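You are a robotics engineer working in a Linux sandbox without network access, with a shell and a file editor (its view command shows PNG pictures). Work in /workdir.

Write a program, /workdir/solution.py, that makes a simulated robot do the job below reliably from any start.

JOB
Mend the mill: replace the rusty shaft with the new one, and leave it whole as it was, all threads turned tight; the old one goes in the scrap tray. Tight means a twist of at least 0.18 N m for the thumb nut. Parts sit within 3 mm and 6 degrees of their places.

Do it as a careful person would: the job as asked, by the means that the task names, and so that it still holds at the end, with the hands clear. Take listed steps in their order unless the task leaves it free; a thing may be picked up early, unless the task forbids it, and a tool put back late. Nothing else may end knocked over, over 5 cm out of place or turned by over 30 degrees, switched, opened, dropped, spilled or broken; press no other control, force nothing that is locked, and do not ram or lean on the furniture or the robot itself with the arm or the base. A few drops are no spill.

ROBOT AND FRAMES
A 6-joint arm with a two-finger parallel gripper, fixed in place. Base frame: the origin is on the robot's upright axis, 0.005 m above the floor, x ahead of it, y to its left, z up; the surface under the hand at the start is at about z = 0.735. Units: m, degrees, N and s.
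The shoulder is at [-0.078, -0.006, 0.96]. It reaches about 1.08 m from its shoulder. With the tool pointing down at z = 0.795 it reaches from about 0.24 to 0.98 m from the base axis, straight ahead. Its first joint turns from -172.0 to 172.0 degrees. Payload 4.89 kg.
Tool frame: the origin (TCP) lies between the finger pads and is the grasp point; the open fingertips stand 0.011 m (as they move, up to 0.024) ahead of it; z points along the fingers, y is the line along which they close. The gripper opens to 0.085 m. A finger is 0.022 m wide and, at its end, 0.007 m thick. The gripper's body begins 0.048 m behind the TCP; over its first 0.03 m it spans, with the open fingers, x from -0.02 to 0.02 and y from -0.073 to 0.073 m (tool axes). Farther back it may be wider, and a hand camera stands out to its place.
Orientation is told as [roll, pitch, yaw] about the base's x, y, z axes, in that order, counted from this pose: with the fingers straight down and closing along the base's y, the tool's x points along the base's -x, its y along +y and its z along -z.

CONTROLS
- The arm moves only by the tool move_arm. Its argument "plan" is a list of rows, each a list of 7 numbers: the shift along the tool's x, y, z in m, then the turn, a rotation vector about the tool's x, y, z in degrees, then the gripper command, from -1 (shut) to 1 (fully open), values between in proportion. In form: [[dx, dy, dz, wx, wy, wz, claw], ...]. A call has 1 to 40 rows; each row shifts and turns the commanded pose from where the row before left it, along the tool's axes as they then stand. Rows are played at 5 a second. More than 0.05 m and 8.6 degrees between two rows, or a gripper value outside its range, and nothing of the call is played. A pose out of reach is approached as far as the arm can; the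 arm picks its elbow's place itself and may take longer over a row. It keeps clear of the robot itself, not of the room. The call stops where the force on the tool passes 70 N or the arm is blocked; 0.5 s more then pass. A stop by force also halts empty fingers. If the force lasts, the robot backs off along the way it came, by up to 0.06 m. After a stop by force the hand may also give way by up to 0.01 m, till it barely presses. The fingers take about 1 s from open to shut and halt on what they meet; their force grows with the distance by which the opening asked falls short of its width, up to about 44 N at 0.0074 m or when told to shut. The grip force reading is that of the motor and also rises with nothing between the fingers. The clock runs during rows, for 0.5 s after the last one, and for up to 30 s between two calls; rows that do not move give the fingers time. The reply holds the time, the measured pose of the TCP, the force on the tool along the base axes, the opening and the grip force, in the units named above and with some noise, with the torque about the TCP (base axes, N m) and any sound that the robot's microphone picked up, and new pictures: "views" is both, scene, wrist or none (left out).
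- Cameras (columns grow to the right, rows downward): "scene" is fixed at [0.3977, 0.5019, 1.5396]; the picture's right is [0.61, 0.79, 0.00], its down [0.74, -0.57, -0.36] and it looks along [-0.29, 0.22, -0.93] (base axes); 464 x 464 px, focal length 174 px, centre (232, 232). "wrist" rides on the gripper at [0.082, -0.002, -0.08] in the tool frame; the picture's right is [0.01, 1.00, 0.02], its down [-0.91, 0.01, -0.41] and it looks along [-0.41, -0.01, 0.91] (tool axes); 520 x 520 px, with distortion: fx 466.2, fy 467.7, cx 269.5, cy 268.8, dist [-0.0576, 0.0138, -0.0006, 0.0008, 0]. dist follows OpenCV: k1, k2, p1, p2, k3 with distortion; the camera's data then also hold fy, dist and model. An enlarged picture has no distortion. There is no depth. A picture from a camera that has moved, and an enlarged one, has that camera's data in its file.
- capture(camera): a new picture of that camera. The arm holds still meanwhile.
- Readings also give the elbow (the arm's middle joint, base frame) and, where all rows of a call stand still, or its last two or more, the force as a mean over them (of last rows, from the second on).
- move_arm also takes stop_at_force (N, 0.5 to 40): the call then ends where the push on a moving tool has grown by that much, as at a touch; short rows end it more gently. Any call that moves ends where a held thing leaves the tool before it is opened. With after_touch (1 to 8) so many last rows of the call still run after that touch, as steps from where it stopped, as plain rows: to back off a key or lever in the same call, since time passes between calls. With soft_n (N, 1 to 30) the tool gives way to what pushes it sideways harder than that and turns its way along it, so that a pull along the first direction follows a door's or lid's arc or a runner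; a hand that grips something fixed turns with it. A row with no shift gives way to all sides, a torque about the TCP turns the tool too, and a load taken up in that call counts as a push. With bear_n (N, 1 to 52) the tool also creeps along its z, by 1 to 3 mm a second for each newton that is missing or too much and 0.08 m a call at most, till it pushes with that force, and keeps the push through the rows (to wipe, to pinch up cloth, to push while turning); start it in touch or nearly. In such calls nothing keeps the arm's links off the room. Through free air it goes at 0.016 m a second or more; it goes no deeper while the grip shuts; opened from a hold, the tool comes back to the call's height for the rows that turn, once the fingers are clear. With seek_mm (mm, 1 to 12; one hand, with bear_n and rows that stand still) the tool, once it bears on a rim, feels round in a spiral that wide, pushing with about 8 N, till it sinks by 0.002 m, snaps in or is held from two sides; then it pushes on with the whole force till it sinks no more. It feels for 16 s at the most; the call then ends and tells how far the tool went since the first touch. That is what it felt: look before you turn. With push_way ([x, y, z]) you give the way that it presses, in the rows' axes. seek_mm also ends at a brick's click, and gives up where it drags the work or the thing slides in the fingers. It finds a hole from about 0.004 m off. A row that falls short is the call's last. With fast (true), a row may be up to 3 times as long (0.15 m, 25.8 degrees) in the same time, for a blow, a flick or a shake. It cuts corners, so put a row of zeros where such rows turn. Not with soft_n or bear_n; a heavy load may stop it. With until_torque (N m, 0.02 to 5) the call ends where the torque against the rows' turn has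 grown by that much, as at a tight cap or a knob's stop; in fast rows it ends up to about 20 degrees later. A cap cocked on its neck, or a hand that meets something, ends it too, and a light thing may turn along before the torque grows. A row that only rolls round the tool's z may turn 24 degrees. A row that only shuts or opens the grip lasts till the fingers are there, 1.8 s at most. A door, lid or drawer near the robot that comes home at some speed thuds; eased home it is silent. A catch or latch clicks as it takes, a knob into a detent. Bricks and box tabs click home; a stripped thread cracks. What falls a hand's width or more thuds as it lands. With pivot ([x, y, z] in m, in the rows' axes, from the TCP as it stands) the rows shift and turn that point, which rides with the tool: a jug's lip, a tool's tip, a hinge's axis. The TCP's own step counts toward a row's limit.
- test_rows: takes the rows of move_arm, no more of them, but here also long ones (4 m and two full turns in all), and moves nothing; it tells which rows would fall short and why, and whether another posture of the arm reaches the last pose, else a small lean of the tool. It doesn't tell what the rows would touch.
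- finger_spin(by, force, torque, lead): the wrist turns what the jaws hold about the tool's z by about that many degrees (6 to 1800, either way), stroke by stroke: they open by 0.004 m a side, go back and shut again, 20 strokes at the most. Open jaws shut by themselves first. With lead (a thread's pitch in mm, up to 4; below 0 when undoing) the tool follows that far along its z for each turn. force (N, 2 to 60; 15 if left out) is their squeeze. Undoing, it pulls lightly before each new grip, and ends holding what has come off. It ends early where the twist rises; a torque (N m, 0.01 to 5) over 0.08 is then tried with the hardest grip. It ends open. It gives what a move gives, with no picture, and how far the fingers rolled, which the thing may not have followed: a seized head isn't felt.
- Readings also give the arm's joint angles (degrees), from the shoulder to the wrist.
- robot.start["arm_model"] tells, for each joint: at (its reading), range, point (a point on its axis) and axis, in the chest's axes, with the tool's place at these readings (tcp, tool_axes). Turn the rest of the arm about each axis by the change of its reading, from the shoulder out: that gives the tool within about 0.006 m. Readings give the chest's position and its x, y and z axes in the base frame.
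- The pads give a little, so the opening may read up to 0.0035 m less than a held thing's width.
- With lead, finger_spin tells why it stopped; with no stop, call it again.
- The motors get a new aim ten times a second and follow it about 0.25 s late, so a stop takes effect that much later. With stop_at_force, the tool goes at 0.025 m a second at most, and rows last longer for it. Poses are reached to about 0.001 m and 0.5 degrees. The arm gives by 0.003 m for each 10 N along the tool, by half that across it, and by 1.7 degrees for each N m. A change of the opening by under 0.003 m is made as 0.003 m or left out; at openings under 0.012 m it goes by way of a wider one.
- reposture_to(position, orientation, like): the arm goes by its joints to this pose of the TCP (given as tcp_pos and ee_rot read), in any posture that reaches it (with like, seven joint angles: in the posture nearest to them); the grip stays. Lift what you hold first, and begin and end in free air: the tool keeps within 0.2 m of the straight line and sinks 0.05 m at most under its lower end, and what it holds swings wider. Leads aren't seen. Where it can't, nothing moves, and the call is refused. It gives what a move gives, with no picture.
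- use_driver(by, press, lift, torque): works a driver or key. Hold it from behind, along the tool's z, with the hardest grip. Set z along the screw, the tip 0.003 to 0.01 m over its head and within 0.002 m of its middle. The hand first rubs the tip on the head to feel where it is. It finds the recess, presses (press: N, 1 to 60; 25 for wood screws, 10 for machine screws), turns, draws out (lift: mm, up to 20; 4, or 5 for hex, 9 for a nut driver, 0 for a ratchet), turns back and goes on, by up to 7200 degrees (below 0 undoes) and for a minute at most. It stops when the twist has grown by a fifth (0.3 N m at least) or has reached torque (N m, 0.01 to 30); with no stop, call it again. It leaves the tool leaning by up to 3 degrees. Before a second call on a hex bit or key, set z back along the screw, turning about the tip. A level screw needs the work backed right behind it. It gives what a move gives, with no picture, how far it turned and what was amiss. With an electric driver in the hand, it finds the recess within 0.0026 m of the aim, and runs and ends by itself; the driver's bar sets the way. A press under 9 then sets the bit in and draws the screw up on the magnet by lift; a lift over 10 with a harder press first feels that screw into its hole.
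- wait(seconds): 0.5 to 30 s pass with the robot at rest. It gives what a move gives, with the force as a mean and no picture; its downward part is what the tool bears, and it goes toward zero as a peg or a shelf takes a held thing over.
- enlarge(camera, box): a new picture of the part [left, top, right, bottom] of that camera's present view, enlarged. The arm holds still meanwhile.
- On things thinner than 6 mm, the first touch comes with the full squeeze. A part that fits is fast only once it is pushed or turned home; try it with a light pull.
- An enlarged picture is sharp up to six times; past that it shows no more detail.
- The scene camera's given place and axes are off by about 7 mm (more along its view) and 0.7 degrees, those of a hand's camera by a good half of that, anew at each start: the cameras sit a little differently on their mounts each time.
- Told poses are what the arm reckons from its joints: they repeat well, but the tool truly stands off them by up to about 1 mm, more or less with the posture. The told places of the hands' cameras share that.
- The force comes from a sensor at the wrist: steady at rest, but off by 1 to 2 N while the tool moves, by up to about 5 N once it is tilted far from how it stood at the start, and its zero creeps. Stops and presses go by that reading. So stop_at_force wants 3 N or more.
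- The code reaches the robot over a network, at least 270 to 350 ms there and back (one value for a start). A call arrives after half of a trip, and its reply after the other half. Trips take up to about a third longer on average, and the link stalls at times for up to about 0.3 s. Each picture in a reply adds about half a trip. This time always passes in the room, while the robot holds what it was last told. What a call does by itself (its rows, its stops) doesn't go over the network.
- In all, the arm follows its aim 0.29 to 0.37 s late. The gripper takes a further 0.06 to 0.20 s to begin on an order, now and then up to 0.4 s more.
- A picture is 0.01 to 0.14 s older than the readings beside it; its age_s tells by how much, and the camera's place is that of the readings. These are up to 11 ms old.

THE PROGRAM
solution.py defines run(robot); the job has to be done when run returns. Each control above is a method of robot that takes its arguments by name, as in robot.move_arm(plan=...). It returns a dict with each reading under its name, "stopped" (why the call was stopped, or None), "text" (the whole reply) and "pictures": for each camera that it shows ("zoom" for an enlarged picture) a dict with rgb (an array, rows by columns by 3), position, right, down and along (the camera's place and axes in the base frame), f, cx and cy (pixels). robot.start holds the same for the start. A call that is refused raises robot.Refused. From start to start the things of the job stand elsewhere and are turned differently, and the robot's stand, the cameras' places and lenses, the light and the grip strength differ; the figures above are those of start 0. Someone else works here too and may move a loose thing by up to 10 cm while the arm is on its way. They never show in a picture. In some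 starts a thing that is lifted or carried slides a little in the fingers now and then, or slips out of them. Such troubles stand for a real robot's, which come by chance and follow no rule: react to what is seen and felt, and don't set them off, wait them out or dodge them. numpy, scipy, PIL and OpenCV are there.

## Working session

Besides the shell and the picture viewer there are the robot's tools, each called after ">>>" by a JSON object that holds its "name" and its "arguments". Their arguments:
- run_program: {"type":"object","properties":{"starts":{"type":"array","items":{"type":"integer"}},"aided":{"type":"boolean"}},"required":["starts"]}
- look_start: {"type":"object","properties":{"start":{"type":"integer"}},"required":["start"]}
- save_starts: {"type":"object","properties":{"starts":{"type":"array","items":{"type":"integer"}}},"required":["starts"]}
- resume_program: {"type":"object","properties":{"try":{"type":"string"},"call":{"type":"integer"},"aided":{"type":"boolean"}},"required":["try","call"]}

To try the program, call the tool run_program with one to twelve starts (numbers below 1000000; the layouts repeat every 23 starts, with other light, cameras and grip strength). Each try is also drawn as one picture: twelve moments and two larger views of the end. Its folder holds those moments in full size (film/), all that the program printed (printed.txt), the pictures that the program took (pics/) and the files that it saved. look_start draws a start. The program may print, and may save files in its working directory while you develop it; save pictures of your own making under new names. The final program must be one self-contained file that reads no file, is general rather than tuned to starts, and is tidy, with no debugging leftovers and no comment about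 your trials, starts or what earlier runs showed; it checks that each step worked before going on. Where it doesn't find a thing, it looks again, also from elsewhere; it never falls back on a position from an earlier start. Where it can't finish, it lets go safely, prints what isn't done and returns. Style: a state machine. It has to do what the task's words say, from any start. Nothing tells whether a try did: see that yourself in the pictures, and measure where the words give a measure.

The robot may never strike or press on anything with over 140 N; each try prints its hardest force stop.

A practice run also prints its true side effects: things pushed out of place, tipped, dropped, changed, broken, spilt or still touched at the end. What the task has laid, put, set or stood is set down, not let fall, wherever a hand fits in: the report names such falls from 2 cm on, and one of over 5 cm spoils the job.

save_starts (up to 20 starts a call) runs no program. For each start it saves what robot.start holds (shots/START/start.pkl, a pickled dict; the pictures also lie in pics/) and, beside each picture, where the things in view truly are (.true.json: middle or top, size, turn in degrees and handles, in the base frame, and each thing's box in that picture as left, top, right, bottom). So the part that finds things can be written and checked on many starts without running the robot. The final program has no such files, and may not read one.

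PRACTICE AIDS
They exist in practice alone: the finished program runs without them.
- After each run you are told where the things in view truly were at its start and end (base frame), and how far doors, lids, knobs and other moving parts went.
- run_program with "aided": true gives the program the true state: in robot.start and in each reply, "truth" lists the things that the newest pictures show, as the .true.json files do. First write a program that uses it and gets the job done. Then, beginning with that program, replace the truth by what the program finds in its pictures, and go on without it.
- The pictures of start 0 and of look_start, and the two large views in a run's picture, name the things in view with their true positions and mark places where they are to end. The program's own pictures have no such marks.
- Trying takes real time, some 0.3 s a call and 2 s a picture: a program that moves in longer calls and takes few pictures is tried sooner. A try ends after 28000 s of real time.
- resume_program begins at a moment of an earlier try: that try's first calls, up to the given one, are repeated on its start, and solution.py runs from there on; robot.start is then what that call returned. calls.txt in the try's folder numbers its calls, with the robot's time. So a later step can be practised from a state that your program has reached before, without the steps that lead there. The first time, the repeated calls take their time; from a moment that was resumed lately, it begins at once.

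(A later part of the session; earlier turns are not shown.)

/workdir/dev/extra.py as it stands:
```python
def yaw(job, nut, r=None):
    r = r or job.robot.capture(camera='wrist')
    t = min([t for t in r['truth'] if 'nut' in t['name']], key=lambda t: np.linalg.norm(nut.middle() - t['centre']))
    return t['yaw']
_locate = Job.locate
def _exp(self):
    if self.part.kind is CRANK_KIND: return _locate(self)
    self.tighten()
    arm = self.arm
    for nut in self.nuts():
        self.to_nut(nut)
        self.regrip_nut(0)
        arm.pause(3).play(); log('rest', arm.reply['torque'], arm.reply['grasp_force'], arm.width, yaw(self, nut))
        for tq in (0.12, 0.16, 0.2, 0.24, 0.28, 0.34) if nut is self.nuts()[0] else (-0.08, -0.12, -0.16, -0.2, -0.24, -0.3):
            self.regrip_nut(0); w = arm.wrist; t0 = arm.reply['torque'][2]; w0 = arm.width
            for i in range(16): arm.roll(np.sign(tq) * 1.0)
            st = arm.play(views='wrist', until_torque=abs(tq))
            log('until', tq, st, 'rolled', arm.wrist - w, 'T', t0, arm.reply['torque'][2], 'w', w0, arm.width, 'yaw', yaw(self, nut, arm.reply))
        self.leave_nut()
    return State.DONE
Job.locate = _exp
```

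>>> {"name": "run_program", "arguments": {"starts": [6,7], "aided": true}}

```text
start 6: the program ran to its end; ended at 387 s after 118 calls; force stops 0; side effects: the hand isn't clear of mill nut; picture: runs/022_start6/film.png
truly, at the start (base frame, m): new shaft middle [0.595, 0.492, 0.789], turned 126.0 degrees; brass hopper middle [0.416, 0.572, 0.841], turned -49.0 degrees; bridge bar middle [0.416, 0.572, 0.868], turned -49.0 degrees; mill crank middle [0.441, 0.544, 0.912], turned -49.0 degrees; scrap tray top [0.612, 0.292, 0.734], turned -49.0 degrees; scrap tray middle [0.612, 0.292, 0.748], turned -49.0 degrees; wooden block middle [0.528, 0.487, 0.745], turned -56.0 degrees
truly, at the end (base frame, m): new shaft middle [0.595, 0.492, 0.789], turned 126.0 degrees; ring burr middle [0.416, 0.573, 0.815], turned -49.0 degrees; brass hopper middle [0.416, 0.573, 0.841], turned -49.0 degrees; bridge bar middle [0.416, 0.572, 0.868], turned -49.0 degrees; spacer collar middle [0.416, 0.572, 0.882], turned -49.0 degrees; mill crank middle [0.341, 0.437, 0.752], turned -48.0 degrees; thumb nut middle [0.38, 0.613, 0.879], turned -66.0 degrees; thumb nut middle [0.451, 0.532, 0.879], turned -99.0 degrees; rusty shaft middle [0.416, 0.573, 0.849], turned -49.0 degrees; scrap tray top [0.612, 0.292, 0.734], turned -49.0 degrees; grounds box middle [0.406, 0.564, 0.764], turned -49.0 degrees; wooden block middle [0.528, 0.487, 0.745], turned -56.0 degrees; scrap tray middle [0.612, 0.292, 0.748], turned -49.0 degrees; leaflet middle [0.428, 0.914, 0.857], turned -31.0 degrees

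start 7: the program ran to its end; ended at 382 s after 126 calls; force stops 0; side effects: the hand isn't clear of mill nut; picture: runs/022_start7/film.png
truly, at the start (base frame, m): new shaft middle [0.556, 0.577, 0.808], turned -158.0 degrees; ring burr middle [0.481, 0.671, 0.835], turned -48.0 degrees; brass hopper middle [0.481, 0.671, 0.863], turned -48.0 degrees; bridge bar middle [0.481, 0.671, 0.891], turned -48.0 degrees; mill crank middle [0.507, 0.642, 0.936], turned -48.0 degrees; thumb nut middle [0.443, 0.713, 0.904], turned -77.0 degrees; rusty shaft middle [0.481, 0.671, 0.871], turned -48.0 degrees; scrap tray top [0.676, 0.387, 0.752], turned -51.0 degrees; scrap tray middle [0.676, 0.387, 0.765], turned -51.0 degrees
truly, at the end (base frame, m): new shaft middle [0.556, 0.577, 0.808], turned -158.0 degrees; ring burr middle [0.481, 0.671, 0.835], turned -48.0 degrees; brass hopper middle [0.481, 0.671, 0.863], turned -48.0 degrees; bridge bar middle [0.481, 0.671, 0.891], turned -48.0 degrees; spacer collar middle [0.481, 0.671, 0.905], turned -48.0 degrees; mill crank middle [0.39, 0.552, 0.771], turned -48.0 degrees; thumb nut middle [0.443, 0.713, 0.902], turned -83.0 degrees; thumb nut middle [0.519, 0.63, 0.902], turned -49.0 degrees; rusty shaft middle [0.481, 0.671, 0.871], turned -48.0 degrees; scrap tray top [0.676, 0.387, 0.752], turned -51.0 degrees; grounds box middle [0.471, 0.662, 0.783], turned -48.0 degrees; wooden block middle [0.723, 0.541, 0.763], turned -23.0 degrees; scrap tray middle [0.676, 0.387, 0.765], turned -51.0 degrees
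```

```bash
cd /workdir; for s in 6 7; do grep -E 'spin|snug|until|rest|TROUB' runs/022_start$s/log.txt; done
```

```text
   snug right nut False 319 [-0.03, 0.12, 0.03] [0.9, 0.1, -0.4]
   snug left nut False 140 [0.01, -0.03, 0.02] [-0.2, 0.1, -0.1]
   snug right nut False 140 [0.04, 0.08, 0.03] [0.4, 0.0, -0.3]
   snug left nut False 140 [-0.01, 0.05, 0.03] [3.0, -0.5, -0.2]
   snug right nut False 140 [0.02, 0.05, 0.05] [0.2, -0.2, -0.2]
   snug left nut False 140 [-0.03, 0.05, 0.01] [0.9, -0.3, 0.6]
   snug right nut True 49 [-0.02, 0.03, -0.12] [0.0, 0.2, 0.0]
   spin left nut False 100 208
   spin right nut True 0 229.4
   spin left nut True 16 250.2
   spin right nut True 39 271.9
   spin left nut True 29 292.5
rest [0.15, 0.33, -0.11] 40.5 0.024 -66
until 0.12 True rolled 7.8 T -0.04 -0.17 w 0.024 0.0231 yaw -66
until 0.16 True rolled 8.6 T -0.03 -0.23 w 0.024 0.0231 yaw -66
until 0.2 True rolled 8.9 T 0.02 -0.14 w 0.024 0.0231 yaw -65
until 0.24 True rolled 9.3 T -0.07 0.03 w 0.024 0.0231 yaw -65
until 0.28 True rolled 9.9 T -0.05 0.04 w 0.024 0.0231 yaw -66
until 0.34 True rolled 11.1 T -0.08 -0.07 w 0.024 0.0231 yaw -66
rest [-0.14, -0.01, 0.19] 40.4 0.0231 -99
until -0.08 True rolled -1.1 T 0.12 0.24 w 0.0231 0.0231 yaw -99
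until -0.12 True rolled -2.4 T -0.03 0.22 w 0.0237 0.0231 yaw -99
until -0.16 True rolled -2.4 T -0.02 0.28 w 0.0231 0.0231 yaw -99
until -0.2 True rolled -2.9 T 0.01 0.12 w 0.0237 0.0231 yaw -99
until -0.24 True rolled -3.7 T -0.04 0.01 w 0.0231 0.0231 yaw -99
until -0.3 True rolled -4.5 T 0.11 0.03 w 0.0237 0.0231 yaw -99
   snug left nut False 150 [0.02, 0.01, 0.04] [-0.1, -0.8, 0.3]
   snug right nut False 141 [-0.05, 0.04, 0.03] [-2.2, 3.2, 0.3]
   snug left nut False 140 [0.0, 0.03, 0.02] [0.3, 0.3, 3.3]
   snug right nut False 140 [0.0, -0.03, 0.05] [-3.2, 0.3, 0.1]
   snug left nut False 140 [0.03, 0.0, 0.05] [-0.1, -0.9, 0.1]
   snug right nut False 140 [0.01, 0.02, 0.04] [-2.8, 0.6, 0.0]
   snug left nut False 140 [-0.02, -0.03, 0.04] [-0.2, -0.4, 0.1]
   snug right nut False 140 [0.0, -0.05, 0.04] [-3.0, 0.3, 0.6]
   snug left nut False 140 [-0.02, 0.0, 0.08] [-0.1, 0.1, 0.3]
   snug right nut True 53 [-0.1, -0.02, -0.08] [-1.0, 1.1, 0.2]
   spin left nut True 1 232.6
   spin right nut True 20 253.1
   spin left nut True 1 273.4
   spin right nut True 20 294.5
rest [0.02, -0.07, 0.13] 32 0.0248 -83
until 0.12 True rolled 0.3 T 0.01 -0.11 w 0.0248 0.0248 yaw -83
until 0.16 True rolled 0.4 T 0.1 -0.12 w 0.0248 0.0248 yaw -83
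until 0.2 True rolled 0.4 T 0.06 -0.1 w 0.0248 0.0248 yaw -83
until 0.24 True rolled 0.3 T 0.07 -0.12 w 0.0248 0.0248 yaw -83
until 0.28 True rolled 0.7 T -0.06 -0.13 w 0.0248 0.0248 yaw -83
until 0.34 True rolled 0.6 T 0 -0.08 w 0.0248 0.0248 yaw -83
rest [0.19, 0.12, 0.1] 31.7 0.0248 -57
until -0.08 True rolled -1 T 0.08 0.23 w 0.0248 0.0248 yaw -57
until -0.12 True rolled -5.6 T 0.11 0.17 w 0.0248 0.024 yaw -57
until -0.16 True rolled -6.1 T 0.11 0.2 w 0.0248 0.024 yaw -57
until -0.2 True rolled -6.7 T 0.08 0.12 w 0.0248 0.024 yaw -57
until -0.24 True rolled -7.6 T 0.06 0.15 w 0.0248 0.024 yaw -57
until -0.3 False rolled -15.9 T -0.07 -0.12 w 0.0248 0.024 yaw -49
```

```bash
cd /workdir && rm -f dev/extra.py && ls && ls dev src && wc -l src/*.py && cat dev/build.sh && cat src/10_geometry.py src/20_solids.py
```

```text
dev
pics
runs
shots
solution.py
src
start0
dev:
base.py
build.sh
calib.pkl
calls.py
data.py
devtools.py
dims.py
e1.py
e2.py
e3.py
e4.py
e5.py
e6.py
e7.py
e8.py
ed.py
last.sh
layouts.py
lib.py
m.py
measure.py
refit.py
slides.py
sum.sh
track.py

src:
10_geometry.py
20_solids.py
30_models.py
40_fitting.py
50_search.py
60_arm.py
70_bench.py
80_job.py
  101 src/10_geometry.py
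  131 src/20_solids.py
  143 src/30_models.py
  154 src/40_fitting.py
   75 src/50_search.py
  191 src/60_arm.py
  325 src/70_bench.py
  669 src/80_job.py
 1789 total
#!/bin/sh
# build.sh [final | resume RUN CALL]: concatenate src into solution.py (with or without the logging lines)
cd /workdir
if [ "$1" = final ]; then cat src/*.py | grep -v '#DEV' > solution.py
else (cat src/*.py; cat dev/devtools.py; [ "$1" = resume ] && echo "RESUME = ('$2', $3)"; [ -f dev/extra.py ] && cat dev/extra.py) > solution.py; fi
python3 -c "import ast;ast.parse(open('/workdir/solution.py').read())" && wc -l solution.py
"""Mend the mill: take it apart, change the shaft, and build it up again.

Things are found by fitting outline models to the wrist camera's pictures. Poses are 4 x 4
matrices in the base frame (metres); the models are drawn in millimetres and scaled to the mill
that is seen.
"""
import itertools
from collections import Counter
from enum import Enum, auto
from functools import cached_property
from typing import NamedTuple

import cv2
import numpy as np
from scipy import ndimage
from scipy.spatial.transform import Rotation

MM = 0.001
UP = np.array([0.0, 0.0, 1.0])


# ---------------------------------------------------------------------------------- geometry

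def shift(x=0.0, y=0.0, z=0.0):
    pose = np.eye(4)
    pose[:3, 3] = x, y, z
    return pose


def turn(x=0.0, y=0.0, z=0.0):
    """The pose turned by a rotation vector in degrees."""
    pose = np.eye(4)
    pose[:3, :3] = cv2.Rodrigues(np.radians([x, y, z], dtype=float))[0]
    return pose


def nudge(step):
    """The pose for a shift (m) followed by a rotation vector (degrees)."""
    return shift(*step[:3]) @ turn(*step[3:6])


def scaled(pose, factor):
    return pose @ np.diag([*np.broadcast_to(factor, 3), 1.0])


def inv(pose):
    return np.linalg.inv(pose)


def apply(pose, points):
    return np.asarray(points, float) @ pose[:3, :3].T + pose[:3, 3]


def at(pose, position):
    """The same orientation at another position."""
    pose = pose.copy()
    pose[:3, 3] = position
    return pose


def rotvec(pose):
    return Rotation.from_matrix(pose[:3, :3]).as_rotvec(degrees=True)


def wrap(angle, period=360.0):
    return (angle + period / 2) % period - period / 2


def heading(vector):
    return float(np.degrees(np.arctan2(vector[1], vector[0])))


def tilt(pose):
    return float(np.degrees(np.arccos(np.clip(pose[2, 2], -1, 1))))


def apart(a, b):
    """The level distance between two poses."""
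    return float(np.hypot(*(a[:2, 3] - b[:2, 3])))


def between(a, b, share):
    """The pose that share of the way from a to b, along a straight line."""
    return at(a @ turn(*(share * rotvec(inv(a) @ b))), a[:3, 3] + share * (b[:3, 3] - a[:3, 3]))


def down(yaw=0.0, lean=0.0):
    """The tool pointing down with its camera looking along yaw; lean swings the tips forward."""
    return turn(z=yaw) @ turn(y=180.0 - lean)


def tool_pose(reply):
    roll, pitch, yaw = reply["ee_rot"]
    return shift(*reply["tcp_pos"]) @ turn(z=yaw) @ turn(y=pitch) @ turn(x=roll) @ down()


def finger_reach(width):
    """How far the fingertips stand ahead of the TCP at an opening."""
    return np.sqrt(0.05715 ** 2 - (width / 2 - 0.0055) ** 2) - 0.03295


# ------------------------------------------------------------------------------------ solids

def line_samples(a, b):
    """Rows of (point, direction) along a straight edge."""
    a, b = np.array(a, float), np.array(b, float)
    length = np.linalg.norm(b - a)
    share = np.linspace(0.15, 0.85, 4) if length < 12 else np.linspace(0.08, 0.92, 4 + int(length / 7.3))
    return np.c_[a + share[:, None] * (b - a), np.tile((b - a) / length, (len(share), 1))]


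def circle_samples(radius, z, x=0.0):
    angle = np.linspace(0, 2 * np.pi, 16 + 4 * int(radius / 3.3), endpoint=False)
    c, s = np.cos(angle), np.sin(angle)
    return np.c_[x + radius * c, radius * s, z + 0 * c, -s, c, 0 * c]


def rectangle_samples(hx, hy, z, x=0.0):
    corners = [(x - hx, -hy, z), (x + hx, -hy, z), (x + hx, hy, z), (x - hx, hy, z)]
    return np.vstack([line_samples(corners[i - 1], corners[i]) for i in range(4)])


class Box:
    """A block with half sides hx and hy between two heights, centred at x."""

    def __init__(self, hx, hy, z0, z1, x=0.0, y=0.0, outline=True):
        self.low, self.high = np.array([x - hx, y - hy, z0]), np.array([x + hx, y + hy, z1])
        self.sharp = np.zeros((0, 6))
        if outline:
            uprights = [line_samples((x + i * hx, j * hy, z0), (x + i * hx, j * hy, z1))
                        for i in (-1, 1) for j in (-1, 1)]
            self.sharp = np.vstack([rectangle_samples(hx, hy, z, x) for z in (z0, z1)] + uprights)
            self.sharp[:, 1] += y

    def edges(self, eye):
        return self.sharp

    def skin(self):
        return np.array(list(itertools.product(*np.linspace(self.low, self.high, 3).T)))

    def span(self, points, eye, margin):
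        """Where the rays from the points to the eye enter and leave the bounds, as shares."""
        ray = eye - points
        ray[ray == 0] = 1e-9
        a, b = (self.low - margin - points) / ray, (self.high + margin - points) / ray
        return np.minimum(a, b).max(axis=1).clip(0), np.maximum(a, b).min(axis=1).clip(None, 1)

    def hides(self, points, eye):
        enter, leave = self.span(points, eye, -0.15)
        return enter < leave

    def distance(self, points):
        return np.linalg.norm(np.maximum(self.low - points, points - self.high).clip(0), axis=1)


class Lathe(Box):
    """A turned part on an upright axis at x, given by its section's (radius, height) corners."""
    CELL = 0.25

    def __init__(self, section, rims=(), x=0.0):
        self.section, self.axis = np.array(section, float), np.array([x, 0.0, 0.0])
        self.radius = self.section[:, 0].max()
        z0, z1 = self.section[:, 1].min(), self.section[:, 1].max()
        super().__init__(self.radius, self.radius, z0, z1, x, outline=False)
        self.sharp = np.vstack([self.sharp] + [circle_samples(*section[i], x) for i in rims])
        cells = np.zeros((int((z1 - z0) / self.CELL) + 6, int(self.radius / self.CELL) + 4), np.uint8)
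        corners = (self.section - [0, z0]) / self.CELL + [0, 2]
        cv2.fillPoly(cells, [np.round(corners).astype(np.int32)], 1)
        self.cells = cv2.erode(cells, np.ones((3, 3), np.uint8)).astype(bool)

    def skin(self):
        return np.vstack([circle_samples(r, z, self.axis[0])[:, :3] for r, z in self.section if r])

    def edges(self, eye):
        """The sharp rims and the outer faces' silhouettes as seen from the eye."""
        eye = eye - self.axis
        samples = [self.sharp]
        for (r0, z0), (r1, z1) in zip(self.section, self.section[1:]):
            if z1 - z0 < 3:
                continue
            cosine = (r0 + (r1 - r0) * (eye[2] - z0) / (z1 - z0)) / (np.hypot(*eye[:2]) + 1e-9)
            if abs(cosine) < 0.95:
                for side in (-1, 1):
                    angle = np.arctan2(eye[1], eye[0]) + side * np.arccos(cosine)
                    out = np.array([np.cos(angle), np.sin(angle), 0.0])
                    samples.append(line_samples(self.axis + r0 * out + z0 * UP,
                                                self.axis + r1 * out + z1 * UP))
        return np.vstack(samples)

    def hides(self, points, eye):
        enter, leave = self.span(points, eye, 0.0)
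        hidden = enter < leave
        if hidden.any():
            start = points[hidden]
            share = np.linspace(enter[hidden], leave[hidden], 8 + int(self.radius))[..., None]
            probe = start + share * (eye - start) - self.axis
            column = np.round(np.hypot(probe[..., 0], probe[..., 1]) / self.CELL).astype(int)
            row = np.round((probe[..., 2] - self.low[2]) / self.CELL).astype(int) + 2
            hidden[hidden] = self.cells[row, column.clip(0, self.cells.shape[1] - 1)].any(axis=0)
        return hidden

    def distance(self, points):
        across = np.hypot(points[:, 0] - self.axis[0], points[:, 1]) - self.radius
        along = np.maximum(self.low[2] - points[:, 2], points[:, 2] - self.high[2])
        return np.hypot(across.clip(0), along.clip(0))


class Shape:
    """Solids and further marked edges (holes, chamfers) in one frame."""

    def __init__(self, *solids, marks=()):
        self.solids, self.marks = solids, list(marks)
        self.low = np.min([solid.low for solid in solids], axis=0)
        self.high = np.max([solid.high for solid in solids], axis=0)
        self.middle = (self.low + self.high) / 2
        self.radius = np.linalg.norm(self.high - self.middle)
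        self.skin = np.vstack([solid.skin() for solid in solids])

    def edges(self, eye):
        return np.vstack([solid.edges(eye) for solid in self.solids] + self.marks)

    def hides(self, points, eye):
        ray, middle = points - eye, self.middle - eye
        hidden = (ray @ middle) ** 2 > (middle @ middle - self.radius ** 2) * (ray * ray).sum(axis=1)
        if hidden.any():
            hidden[hidden] = np.any([solid.hides(points[hidden], eye) for solid in self.solids], axis=0)
        return hidden

    def distance(self, points):
        return np.min([solid.distance(points) for solid in self.solids], axis=0)
```

```bash
cd /workdir && cat src/30_models.py
```

```text
# ------------------------------------------------------------------------------------ models
# Each part has its origin on its axis at its foot. The frame has its origin on the table, its x
# along the bridge bar and its y towards the back.

POST_X = 55.45
POST = [(0, 73.5), (4.3, 73.5), (4.3, 132.6), (2.65, 133.6), (2.65, 160.6), (2, 161.4), (0, 161.4)]
PLATE = Box(69.9, 56.3, 60.8, 73.6)

FRAME = Shape(
    Box(83, 69, 0, 11, outline=False), Box(62, 52, 10, 60.8, outline=False),
    Box(6, 10, 28, 40, y=-62, outline=False), PLATE,
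    Lathe([(32.2, 73.5), (32.2, 79.6), (28, 79.6), (26.8, 78.4), (26.8, 73.5)], [1, 2, 3]),
    Lathe(POST, [5], -POST_X), Lathe(POST, [5], POST_X), marks=[circle_samples(4.2, 73.6)])
SQUARE_END = Shape(Box(4.14, 4.14, 102, 116.8), marks=[rectangle_samples(3.0, 3.0, 118.4)])
SHAFT = Shape(
    Lathe([(0, 0), (2.7, 0), (2.7, 12.5), (0, 12.5)], [1]),
    Lathe([(0, 12.5), (18.3, 12.5), (18.3, 15), (7.7, 35.6), (0, 35.6)], [1, 3]),
    Lathe([(0, 35.6), (5.76, 35.6), (5.76, 101.8), (0, 101.8)], [2]),
    Lathe([(0, 101.6), (5.0, 101.6), (5.0, 116.6), (3.6, 118.2), (0, 118.2)], [3]))
RING = Shape(Lathe([(20, 0), (26.15, 0), (26.15, 22.2), (20.25, 23.15), (16.5, 9.5)], range(5)))
HOPPER = Shape(Lathe(
    [(27.3, 0), (29.7, 0), (29.7, 11.7), (44.65, 35.2), (44.65, 46.8), (42.35, 46.7), (42.5, 35.5),
     (27, 11.7), (20.2, 8.5), (27.3, 8)], range(1, 9)))
BAR = Shape(Box(67.85, 11.6, 0.2, 8.5), marks=[
    circle_samples(6.4, 8.5), circle_samples(3.55, 8.5, -POST_X), circle_samples(3.55, 8.5, POST_X)])
NUT = Shape(Lathe([(3, 0), (5.5, 0), (5.5, 4.9), (12.2, 4.9), (12.2, 13.7), (3.15, 13.8)], [1, 3, 4, 5]))
COLLAR = Shape(Lathe([(6.45, 0.7), (10.5, 0.3), (10.5, 19), (6.45, 18.6)], range(4)))
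CRANK = Shape(
    Box(10.55, 10.55, 0.2, 12.4), Box(35.3, 6.3, 5.8, 11.6, x=45.3),
    Lathe([(0, 11.6), (7, 11.6), (11.3, 21.8), (11.3, 31.8), (8.8, 42.2), (0, 42.2)], [4], 73.2),
    marks=[rectangle_samples(4.3, 4.3, 12.5)])
TRAY = Shape(
    Box(80, 54, 0, 3, outline=False),
    *[Box(1.5, 54, 0, 34, x=x, outline=False) for x in (-78.5, 78.5)],
    *[Box(80, 1.5, 0, 34, y=y, outline=False) for y in (-52.5, 52.5)],
    marks=[rectangle_samples(80, 54, 0), rectangle_samples(83, 57, 35)])
BLOCK = Shape(Box(34, 34, 0, 29.5))
FINGER = Shape(
    Box(11, 3.3, -38, 0, y=3.7, outline=False), Box(10, 5, -38, -6, y=11, outline=False),
    Box(15, 16, -58, -30, y=20, outline=False), Box(20, 25, -90, -50, y=15, outline=False),
    marks=[line_samples((-11, 0.4, -8), (-11, 0.4, -30)), line_samples((7, 0.15, 0), (-7, 0.15, 0)),
           line_samples((11, 1.5, 0), (11, 6, 0)), line_samples((11, 7, -2), (11, 7, -26))])


class Grasp(NamedTuple):
    """A hold on a part: the point lies depth behind the fingertips; gap is the opening before."""
    point: tuple
    width: float
    gap: float
    yaw: float = 0.0
    lean: float = 0.0
    depth: float = 0.0

    def tool(self, size):
        """The tool's pose in the part's frame."""
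        back = finger_reach(self.width * size) - self.depth * MM
        return shift(*np.multiply(self.point, size)) @ down(self.yaw, self.lean) @ shift(z=-back)


class Kind(NamedTuple):
    """What is known about a sort of thing."""
    shape: Shape
    grasps: tuple = ()    # holds that suit the mill, the best first
    righting: tuple = ()  # holds for turning it back when it has fallen over
    rests: tuple = ()     # rotation vectors of the ways it may lie, other than upright
    period: int = 0       # the least turn about its axis that leaves it the same; 0 if it is round
    entry: float = 0.0    # how far over its seat it first meets another part (mm)
    catch: float = 0.0    # and where it last can catch on one


def grasps(point, width, gap, yaws=(0,), leans=(0,), depth=0.0):
    return [Grasp(point, width, gap, yaw, lean, depth) for yaw in yaws for lean in leans]


FRONT = (90, 70, 110)
ASLANT = (40, -50, 45, -45, 135, -135)
ON_SIDE, UPSIDE_DOWN = (0, 90, 0), (0, 180, 0)

RUSTY_SHAFT_KIND = Kind(
    SHAFT, grasps((0, 0, 60), 11.5, 28, FRONT, (60, 52), 5),
    grasps((0, 0, 55), 11.5, 28, leans=(97, -97, 75, -75, 120, -120), depth=6),
    [(0, 97.5, 0)], entry=12, catch=12)
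NEW_SHAFT_KIND = RUSTY_SHAFT_KIND._replace(
    grasps=grasps((0, 0, 94), 11.5, 28, (90,), (25, 12, 0, 38, 55), 12) + RUSTY_SHAFT_KIND.grasps)
RING_KIND = Kind(
    RING, grasps((0, 0, 21), 51.8, 66, (90, 80, 100), (35,), 8),
    grasps((0, 0, 15), 51.8, 66, leans=(0, *ASLANT), depth=6), [ON_SIDE], entry=14, catch=4.5)
HOPPER_KIND = Kind(
    HOPPER, grasps((0, -42.4, 38.2), 4.3, 11.5, (0, 180)),
    grasps((0, -42.4, 43), 4.3, 14, leans=(33, -33, 125, -125), depth=2),
    [(0, 66.7, 0), UPSIDE_DOWN], entry=10, catch=7.5)
BAR_KIND = Kind(
    BAR, grasps((0, 0, 1.8), 23.2, 38, (0, 180)),
    [hold for x in (-40, 40) for hold in grasps((x, 0, 1.8), 23.2, 34, (0, 180))],
    [(90, 0, 0)], period=180, entry=44, catch=25)
NUT_KIND = Kind(
    NUT, grasps((0, 0, 3.8), 24.4, 35, FRONT),
    grasps((0, 0, 10.5), 24.4, 35, leans=(20, -20, *ASLANT), depth=2.5),
    [ON_SIDE, UPSIDE_DOWN], entry=17, catch=16)
COLLAR_KIND = Kind(
    COLLAR, grasps((0, 0, 5), 20.9, 34, FRONT),
    grasps((0, 0, 10.5), 20.9, 32, leans=(20, -20, *ASLANT[:4]), depth=2.5), [ON_SIDE],
    entry=35, catch=18)
CRANK_KIND = Kind(
    CRANK, grasps((0, 0, 2.8), 21.6, 36, (0, 180)),
    grasps((73.2, 0, 28), 22.6, 34, (90, -90), (0, *ASLANT[:4]), 3),
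    [(90, 0, 0), (-90, 0, 0)], period=360, entry=15.5, catch=15)

# The parts from the bottom up, with their seats in the frame. The crank sags on the shaft.
STACK = (
    ("rusty shaft", RUSTY_SHAFT_KIND, shift(z=61.8)),
    ("ring burr", RING_KIND, shift(z=74.1)),
    ("hopper", HOPPER_KIND, shift(z=89.55)),
    ("bridge bar", BAR_KIND, shift(z=136.2)),
    ("left nut", NUT_KIND, shift(-POST_X, z=145.1)),
    ("right nut", NUT_KIND, shift(POST_X, z=145.1)),
    ("collar", COLLAR_KIND, shift(z=145.1)),
    ("crank", CRANK_KIND, shift(z=164.7) @ turn(y=2.8)),
)


def whole_mill(pose):
    """The bodies of the assembled mill."""
    return [(FRAME, pose)] + [(kind.shape, pose @ seat) for _, kind, seat in STACK]


def hand_points(width):
    """Points all over the hand, its camera and the wrist, in the tool frame."""
    def block(xs, ys, zs):
        return np.array(list(itertools.product(xs, ys, zs)))

    tip, inner = finger_reach(width), width / 2
    finger = np.vstack([block((-half, 0, half), (inner, inner + thick), [tip - back])
                        for back, half, thick in ((0, 0.011, 0.007), (0.012, 0.011, 0.013),
                                                  (0.028, 0.011, 0.018), (0.046, 0.014, 0.031))]
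                       + [block((-0.019, 0.019), (0.02, 0.04, 0.058 + inner / 3), (-0.05, -0.065))])
    ring = np.radians(np.arange(0, 360, 30))
    body = [np.c_[r * np.cos(ring), r * np.sin(ring), np.full(12, z)]
            for r, z in ((0.04, -0.08), (0.04, -0.11), (0.045, -0.15), (0.06, -0.2), (0.08, -0.25))]
    camera = block((-0.072, -0.055, 0.05, 0.066, 0.098), (-0.016, 0, 0.016), (-0.07, -0.11))
    return np.vstack([finger, finger * [1, -1, 1], *body, camera])
```

```bash
cd /workdir && cat src/40_fitting.py src/50_search.py src/60_arm.py
```

```text
# ----------------------------------------------------------------------------------- fitting

def camera_pose(picture):
    pose = np.eye(4)
    pose[:3] = np.array([picture[key] for key in ("right", "down", "along", "position")]).T
    return pose


class View:
    """A picture from the wrist camera with the pose and opening of the hand that took it.

    mount is the small correction, in the tool frame, of the camera's told place; held lists the
    bodies in the hand.
    """

    def __init__(self, picture, tool, width, mount):
        self.rgb, self.tool, self.width = picture["rgb"], tool, width
        self.told = inv(tool) @ camera_pose(picture)
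        self.focal = np.array([picture["f"], picture.get("fy", picture["f"])])
        self.centre = np.array([picture["cx"], picture["cy"]]) - 0.5
        self.lens = picture.get("dist", np.zeros(5))
        self.size = np.array(self.rgb.shape[1::-1])
        self.tone = np.log(cv2.GaussianBlur(self.rgb.astype(np.float32), (0, 0), 0.7) + 20)
        self.held = []
        self.remount(mount)

    def remount(self, mount):
        self.camera = self.tool @ mount @ self.told
        self.inward = inv(self.camera)
        self.eye = self.camera[:3, 3]

    def project(self, points):
        local = apply(self.inward, points)
        x, y = np.moveaxis((local[..., :2] / local[..., 2:].clip(1e-3)).clip(-1.5, 1.5), -1, 0)
        k1, k2, p1, p2, k3 = self.lens
        r2 = x * x + y * y
        swell = 1 + r2 * (k1 + r2 * (k2 + r2 * k3))
        bent = np.stack([x * swell + 2 * p1 * x * y + p2 * (r2 + 2 * x * x),
                         y * swell + 2 * p2 * x * y + p1 * (r2 + 2 * y * y)], axis=-1)
        return bent * self.focal + self.centre

    def hand(self):
        """The two fingers as (shape, pose) bodies."""
        finger = shift(0, min(self.width, 0.085) / 2, finger_reach(self.width))
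        return [(FINGER, scaled(self.tool @ turn(z=side) @ finger, MM)) for side in (0, 180)]

    def sees(self, points, bodies):
        """Which points lie in the picture, hidden by neither the bodies nor the hand."""
        pixels = self.project(points)
        seen = np.all((pixels > 3) & (pixels < self.size - 4), axis=1)
        for shape, pose in self.hand() + self.held + list(bodies):
            inward = inv(pose)
            seen[seen] = ~shape.hides(apply(inward, points[seen]), apply(inward, self.eye))
        return seen

    def outline(self, shape, pose, bodies):
        """A body's visible edge samples: model points, pixels and the pixels' normals."""
        samples = shape.edges(apply(inv(pose), self.eye))
        samples = samples[self.sees(apply(pose, samples[:, :3]), bodies)]
        pixels = self.project(apply(pose, samples[:, :3]))
        along = self.project(apply(pose, samples[:, :3] + 0.1 * samples[:, 3:])) - pixels
        along /= np.linalg.norm(along, axis=1, keepdims=True) + 1e-12
        return samples[:, :3], pixels, along[:, ::-1] * [1, -1]

    def steps(self, pixels, normals, reach):
        """The colour steps across each edge sample: their offsets (px) and strengths (0 to 1)."""
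        offsets = np.arange(-reach - 1.5, reach + 1.6, 0.5)
        across = pixels[:, None] + offsets[:, None] * normals[:, None]
        along = normals[:, None, ::-1] * [1, -1]
        profile = np.mean([sample(self.tone, across + k * along) for k in (-1.5, 0, 1.5)], axis=0)
        level = np.exp(profile)
        slope = np.linalg.norm(level[:, 4:] - level[:, :-4], axis=2)
        before, middle, after = slope[:, :-2], slope[:, 1:-1], slope[:, 2:]
        peak = (middle > before) & (middle >= after)
        fine = 0.25 * (before - after) / np.minimum(before - 2 * middle + after, -1e-9)
        energy = ((profile[:, 5:-1] - profile[:, 1:-5]) ** 2).sum(axis=2)
        return offsets[3:-3] + fine * peak, peak * energy / (energy + 0.06 ** 2)

    @cached_property
    def evidence(self):
        """For eight directions, how much each pixel speaks for an edge there (log odds)."""
        dx, dy = (cv2.Sobel(self.tone, cv2.CV_32F, *order, scale=1 / 8) for order in ((1, 0), (0, 1)))
        xx, xy, yy = (cv2.GaussianBlur((a * b).sum(axis=2), (0, 0), 1.0)
                      for a, b in ((dx, dx), (dx, dy), (dy, dy)))
        floor = 0.02 ** 2 + 2 * np.median(xx + yy)
        odds = []
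        for angle in np.arange(8) * np.pi / 8:
            c, s = float(np.cos(angle)), float(np.sin(angle))
            energy = (4 * (c * c * xx + 2 * c * s * xy + s * s * yy) - 3 * (xx + yy)).clip(0)
            edge = cv2.dilate(energy / (energy + floor), np.ones((3, 3), np.uint8))
            usual = cv2.blur(edge, (61, 61)).clip(0.1, 0.65)
            odds.append(edge * np.log(0.7 / usual) + (1 - edge) * np.log(0.3 / (1 - usual)))
        return np.array(odds, np.float16)

    @cached_property
    def contrast(self):
        """The picture's tones less that of the table, the prevailing warm colour."""
        tones = self.tone[::8, ::8].reshape(-1, 3)
        warmth = tones[:, 0] - tones[:, 2]
        return self.tone - np.median(tones[warmth >= min(0.25, np.median(warmth))], axis=0)


def sample(image, pixels):
    pixels = pixels.astype(np.float32)
    return cv2.remap(image, pixels[..., 0], pixels[..., 1], cv2.INTER_LINEAR,
                     borderMode=cv2.BORDER_REPLICATE)


def fit(views, model, spread, others=(), blur=(4.0, 2.5, 1.5, 1.0, 1.0), start=0.0):
    """Fits a model's edges to the views, from coarse to fine.

    model(x, view) gives the (shape, pose) bodies for the parameters x, which are expected within
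    spread of zero. Returns x and the share of the visible edges that the pictures bear out.
    """
    spread = np.asarray(spread, float)
    free = np.flatnonzero(spread)
    x, support = start + np.zeros(len(spread)), 0.0
    for width in blur:
        slopes, offsets, strengths = [], [], []
        for view in views:
            bodies = model(x, view)
            outlines = [view.outline(shape, pose, bodies + list(others)) for shape, pose in bodies]
            pixels, normals = (np.vstack([outline[k] for outline in outlines]) for k in (1, 2))
            if not len(pixels):
                continue
            slope = []
            for i in free:
                moved = model(x + 0.01 * spread[i] * np.eye(len(x))[i], view)
                points = np.vstack([apply(body[1], line[0]) for body, line in zip(moved, outlines)])
                slope.append(((view.project(points) - pixels) * normals).sum(axis=1) / 0.01)
            offset, strength = view.steps(pixels, normals, np.ceil(2.5 * width))
            slopes.append(np.array(slope).T)
            offsets.append(offset)
            strengths.append(strength)
        if sum(map(len, slopes)) < 12:
            return x, 0.0
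        step, support = settle(np.vstack(slopes), np.vstack(offsets), np.vstack(strengths),
                               x[free] / spread[free], width)
        x[free] += step * spread[free]
    return x, support


def settle(slope, offset, strength, strain, width):
    """The parameter step that best lays edge samples on nearby colour steps, and its support."""
    step = np.zeros(len(strain))
    for _ in range(8):
        near = strength * np.exp(-0.5 * ((offset - (slope @ step)[:, None]) / width) ** 2)
        total = near.sum(axis=1) + 1e-9
        target = (near * offset).sum(axis=1) / total
        weighted = slope.T * (total / (total + 0.3) / width ** 2)
        step = np.linalg.solve(weighted @ slope + np.eye(len(step)), weighted @ target - strain)
    return step, float(near.max(axis=1).mean())


# ------------------------------------------------------------------------------------ search

def green(view):
    red, green_, blue = np.moveaxis(view.tone, -1, 0)
    return ((green_ - red) / 0.2).clip(0, 1) * ((green_ - blue + 0.05) / 0.15).clip(0, 1)


def dark(view):
    red, _, blue = np.moveaxis(view.contrast, -1, 0)
    return (-red / 0.4).clip(0, 1) * ((blue - red) / 0.3).clip(0, 1)


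def unlike_table(view):
    light = view.contrast.mean(axis=2)
    odd = (view.contrast.var(axis=2) / 0.07 ** 2 + (light / 0.45) ** 2) ** 2
    return odd / (odd + 1)


def best_first(scored):
    return sorted(scored, key=lambda item: -item[0])


def level_grid(centre, radius, cell):
    side = np.arange(-round(radius / cell), round(radius / cell) + 1) * cell
    return np.stack(np.meshgrid(side, side, [0.0], indexing="ij"), axis=-1)[:, :, 0] + centre


def tint_map(views, tint, grid, bodies):
    """A tint's mean over the views at the grid's points, and how many views show each."""
    total, count = np.zeros((2, *grid.shape[:2]))
    for view in views:
        seen = view.sees(grid.reshape(-1, 3), bodies).reshape(count.shape)
        total += seen * sample(tint(view), view.project(grid))
        count += seen
    return total / (count + 0.2), count


def blobs(views, tint, size, centre, radius, bodies, surround=1.0):
    """Yields the middles of tinted patches of about that size, the clearest first.

    surround weighs how much the same tint nearby counts against a patch.
    """
    cell = max(0.004, size / 8)
    grid = level_grid(centre, radius, cell)
    level, _ = tint_map(views, tint, grid, bodies)
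    level = (ndimage.gaussian_filter(level, 0.3 * size / cell)
             - surround * ndimage.gaussian_filter(level, 0.9 * size / cell))
    while level.max() > 0.01:
        spot = grid[np.unravel_index(level.argmax(), level.shape)]
        level[np.linalg.norm(grid - spot, axis=2) < max(0.02, size / 2)] = 0
        yield spot


def odds(views, shape, pose, bodies, offsets=np.zeros((1, 3))):
    """How much the views speak for the shape at the pose, shifted by each of the offsets."""
    total = np.zeros(len(offsets))
    for view in views:
        points, _, normals = view.outline(shape, pose, [(shape, pose), *bodies])
        way = np.round(np.arctan2(normals[:, 1], normals[:, 0]) * 8 / np.pi).astype(int) % 8
        pixels = view.project(apply(pose, points) + offsets[:, None])
        pixels = np.round(pixels).astype(int).clip(0, view.size - 1)
        total += view.evidence[way, pixels[..., 1], pixels[..., 0]].sum(axis=1, dtype=float)
    return total


def best_shifts(views, shape, poses, bodies, radius, count, plane=np.eye(4)):
    """The poses, each shifted in a plane to where it matches best; the best count of them."""
    offsets = level_grid(np.zeros(3), radius, min(radius / 9, 0.003)).reshape(-1, 3) @ plane[:3, :3].T
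    found = []
    for pose in poses:
        score = odds(views, shape, pose, bodies, offsets)
        found.append((score.max(), shift(*offsets[score.argmax()]) @ pose))
    return [pose for _, pose in best_first(found)[:count]]


# --------------------------------------------------------------------------------------- arm

class Trouble(Exception):
    """A step did not work as it should."""


class OutOfReach(Trouble):
    """The arm fell short of a pose."""


class Arm:
    """Moves the hand through poses in the base frame and takes pictures with its camera.

    The methods line, roll, jaws and pause queue rows; play sends them.
    """
    OPEN = 0.085
    UPPER_ARM, FOREARM, WRIST_OFFSET, WRIST, HAND = 0.425, 0.392, 0.134, 0.1, 0.242

    def __init__(self, robot):
        self.robot, self.reply = robot, robot.start
        self.aim, self.claw, self.rows = self.pose, 2 * min(self.width / self.OPEN, 1) - 1, []
        self.shoulder = np.add(robot.start["chest position"], robot.start["arm_model"]["point"][0])
        self.mount = np.eye(4)
        self.first = View(robot.start["pictures"]["wrist"], self.pose, self.width, self.mount)
        self.held_width = None

    @property
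    def pose(self):
        return tool_pose(self.reply)

    @property
    def width(self):
        return self.reply["gripper_width"]

    @property
    def wrist(self):
        return self.reply["joint angles"][-1]

    def polar(self, pose):
        """A tool pose's bearing and distance from the first joint, and its yaw off that bearing."""
        out = pose[:2, 3] - self.shoulder[:2]
        bearing = heading(out)
        return bearing, np.hypot(*out), wrap(heading(pose[:, 1]) - 80 - bearing) - 10

    def bearing(self, point):
        return heading(np.subtract(point[:2], self.shoulder[:2]))

    def posture(self, pose):
        """For a tool pose, how far the upper arm leans forward, and how much the arm is stretched."""
        wrist = apply(pose, [0, 0, -self.HAND]) - self.shoulder
        aside = np.degrees(np.arcsin(min(1.0, self.WRIST_OFFSET / np.hypot(*wrist[:2]))))
        out = turn(z=heading(wrist) - aside)[:3, 0]
        link = np.array([-pose[2, 2], pose[:3, 2] @ out])
        end = np.array([wrist @ out, wrist[2]]) - self.WRIST * link / np.linalg.norm(link)
        span = np.linalg.norm(end)
        cosine = (self.UPPER_ARM ** 2 + span ** 2 - self.FOREARM ** 2) / (2 * self.UPPER_ARM * span)
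        lean = np.degrees(np.arctan2(*end) - np.arccos(min(1.0, cosine)))
        return lean, span / (self.UPPER_ARM + self.FOREARM)

    def reaches(self, pose):
        lean, stretch = self.posture(pose)
        return lean > -10 and stretch < 0.985 and abs(self.polar(pose)[2]) < 165 and pose[2, 2] < -0.4

    def clear_of_body(self, pose):
        """The pose, moved outwards if the upper arm would meet the robot's body."""
        step = shift(*apply(turn(z=self.polar(pose)[0]), [0.005, 0, 0]))
        while self.posture(pose)[0] < -11:
            pose = step @ pose
        return pose

    def row(self, pose):
        """Queues one row to a pose. The robot reads rows to 0.1 mm and 0.01 degrees."""
        move = inv(self.aim) @ pose
        step = [*np.round(move[:3, 3], 4), *np.round(rotvec(move), 2)]
        self.rows.append([*step, self.claw])
        self.aim = self.aim @ nudge(step)

    def line(self, pose, step=0.04):
        start, move = self.aim, inv(self.aim) @ pose
        count = int(max(np.linalg.norm(move[:3, 3]) / step, np.linalg.norm(rotvec(move)) / 8.4)) + 1
        for share in np.arange(1, count + 1) / count:
            self.row(between(start, pose, share))
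        return self

    def rise(self, height, step=0.04):
        return self.line(shift(z=height) @ self.aim, step)

    def roll(self, angle, advance=0.0):
        start, count = self.aim, int(abs(angle) / 23.9) + 1
        for share in np.arange(1, count + 1) / count:
            self.row(start @ shift(z=share * advance) @ turn(z=share * angle))
        return self

    def jaws(self, width):
        self.claw = 2 * width / self.OPEN - 1
        return self.pause(1)

    def pause(self, count=2):
        self.rows += [[0, 0, 0, 0, 0, 0, self.claw]] * count
        return self

    def arc(self, goal, step=0.035):
        """Poses from the present one to the goal that swing round the first joint."""
        def frame(bearing, distance, yaw, z):
            return shift(*self.shoulder[:2], z) @ turn(z=bearing) @ shift(distance) @ turn(z=yaw)

        a, b = (np.array([*self.polar(pose), pose[2, 3]]) for pose in (self.aim, goal))
        leans = inv(frame(*a)) @ self.aim, inv(frame(*b)) @ goal
        swing, out, yaw, _ = b - a
        length = np.hypot(np.radians(swing) * max(a[1], b[1]), out)
        angle = np.hypot(swing + yaw, np.linalg.norm(rotvec(inv(leans[0]) @ leans[1])))
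        return [frame(*(a + share * (b - a))) @ between(*leans, share)
                for share in np.linspace(0, 1, int(max(length / step, angle / 8)) + 2)]

    def play(self, views="none", **options):
        """Plays the queued rows. Tells whether one of the stops in options ended them."""
        rows, self.rows = np.array(self.rows, float).tolist(), []
        for first in range(0, len(rows), 40):
            last = first + 40 >= len(rows)
            self.reply = self.robot.move_arm(plan=rows[first:first + 40], **options,
                                             views=views if last else "none")
            stopped = self.reply["stopped"] or ""
            short = "out of reach" in self.reply["text"]
            if stopped or short: "as much as" in stopped or log("   stop:", stopped[:90] or "OUT OF REACH", self.reply["tcp_pos"], self.reply["wrist_force"])  #DEV
            if "as much as" in stopped:
                self.aim = at(self.aim, [*self.aim[:2, 3], self.pose[2, 3]])
            elif stopped or short:
                self.aim = self.pose
            if self.held_width and ("left the tool" in stopped or self.width < self.held_width / 4):
                self.held_width = None
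                raise Trouble("the part left the fingers")
            if stopped and not options:
                raise Trouble(stopped)
            if stopped:
                return True
            if short:
                raise OutOfReach("a pose is out of reach")
        return False

    def halt(self):
        """Forgets the queued rows."""
        self.rows, self.aim = [], self.pose

    def spin(self, angle, pitch, torque):
        """Turns what is between the jaws; tells whether the torque was reached, and the turn made."""
        self.reply = self.robot.finger_spin(by=angle, lead=pitch, force=30, torque=torque)
        self.aim = self.pose
        return "torque asked for" in (self.reply["stopped"] or ""), self.reply["fingers rolled"]

    def trim(self):
        """In free air, takes out what the hand stands off its aim."""
        for _ in range(2):
            goal, off = self.aim, inv(self.pose) @ self.aim
            if np.abs(off[:3, 3]).max() < 0.0008 and np.abs(rotvec(off)).max() < 0.5:
                return
            log("   trim", off[:3, 3] * 1000, rotvec(off))  #DEV
            self.aim = self.pose
            self.line(goal).pause().play()

    def lower(self, z, force=4.0, step=0.002):
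        """Feels straight down towards a height; tells whether the hand met something."""
        return self.rise(z - self.aim[2, 3], step).play(stop_at_force=force)

    def viewpoint(self, target, distance, yaw, lean):
        """The tool pose that has the target in the middle of the picture."""
        pose = down(yaw, lean)
        return at(pose, target - apply(pose @ self.first.told, [0, 0, distance]))

    def look(self):
        """Plays the queued rows, comes to rest and takes a picture."""
        self.pause().play(views="wrist")
        pictures = self.reply["pictures"] or self.robot.capture(camera="wrist")["pictures"]
        return View(pictures["wrist"], self.pose, self.width, self.mount)

    def glance(self):
        """Like look, but content with as far as the arm gets."""
        try:
            return self.look()
        except OutOfReach:
            return self.look()

    def zoom(self, point, radius):
        """An enlarged picture of the surroundings of a point."""
        local = apply(inv(self.pose @ self.mount @ self.first.told), point)
        half = int(np.clip(self.first.focal[0] * radius / local[2], 44, 200))
        middle = self.first.centre + self.first.focal * local[:2] / local[2]
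        u, v = middle.clip(half, self.first.size - half).astype(int).tolist()
        reply = self.robot.enlarge(camera="wrist", box=[u - half, v - half, u + half, v + half])
        return View(reply["pictures"]["zoom"], self.pose, self.width, self.mount)
```

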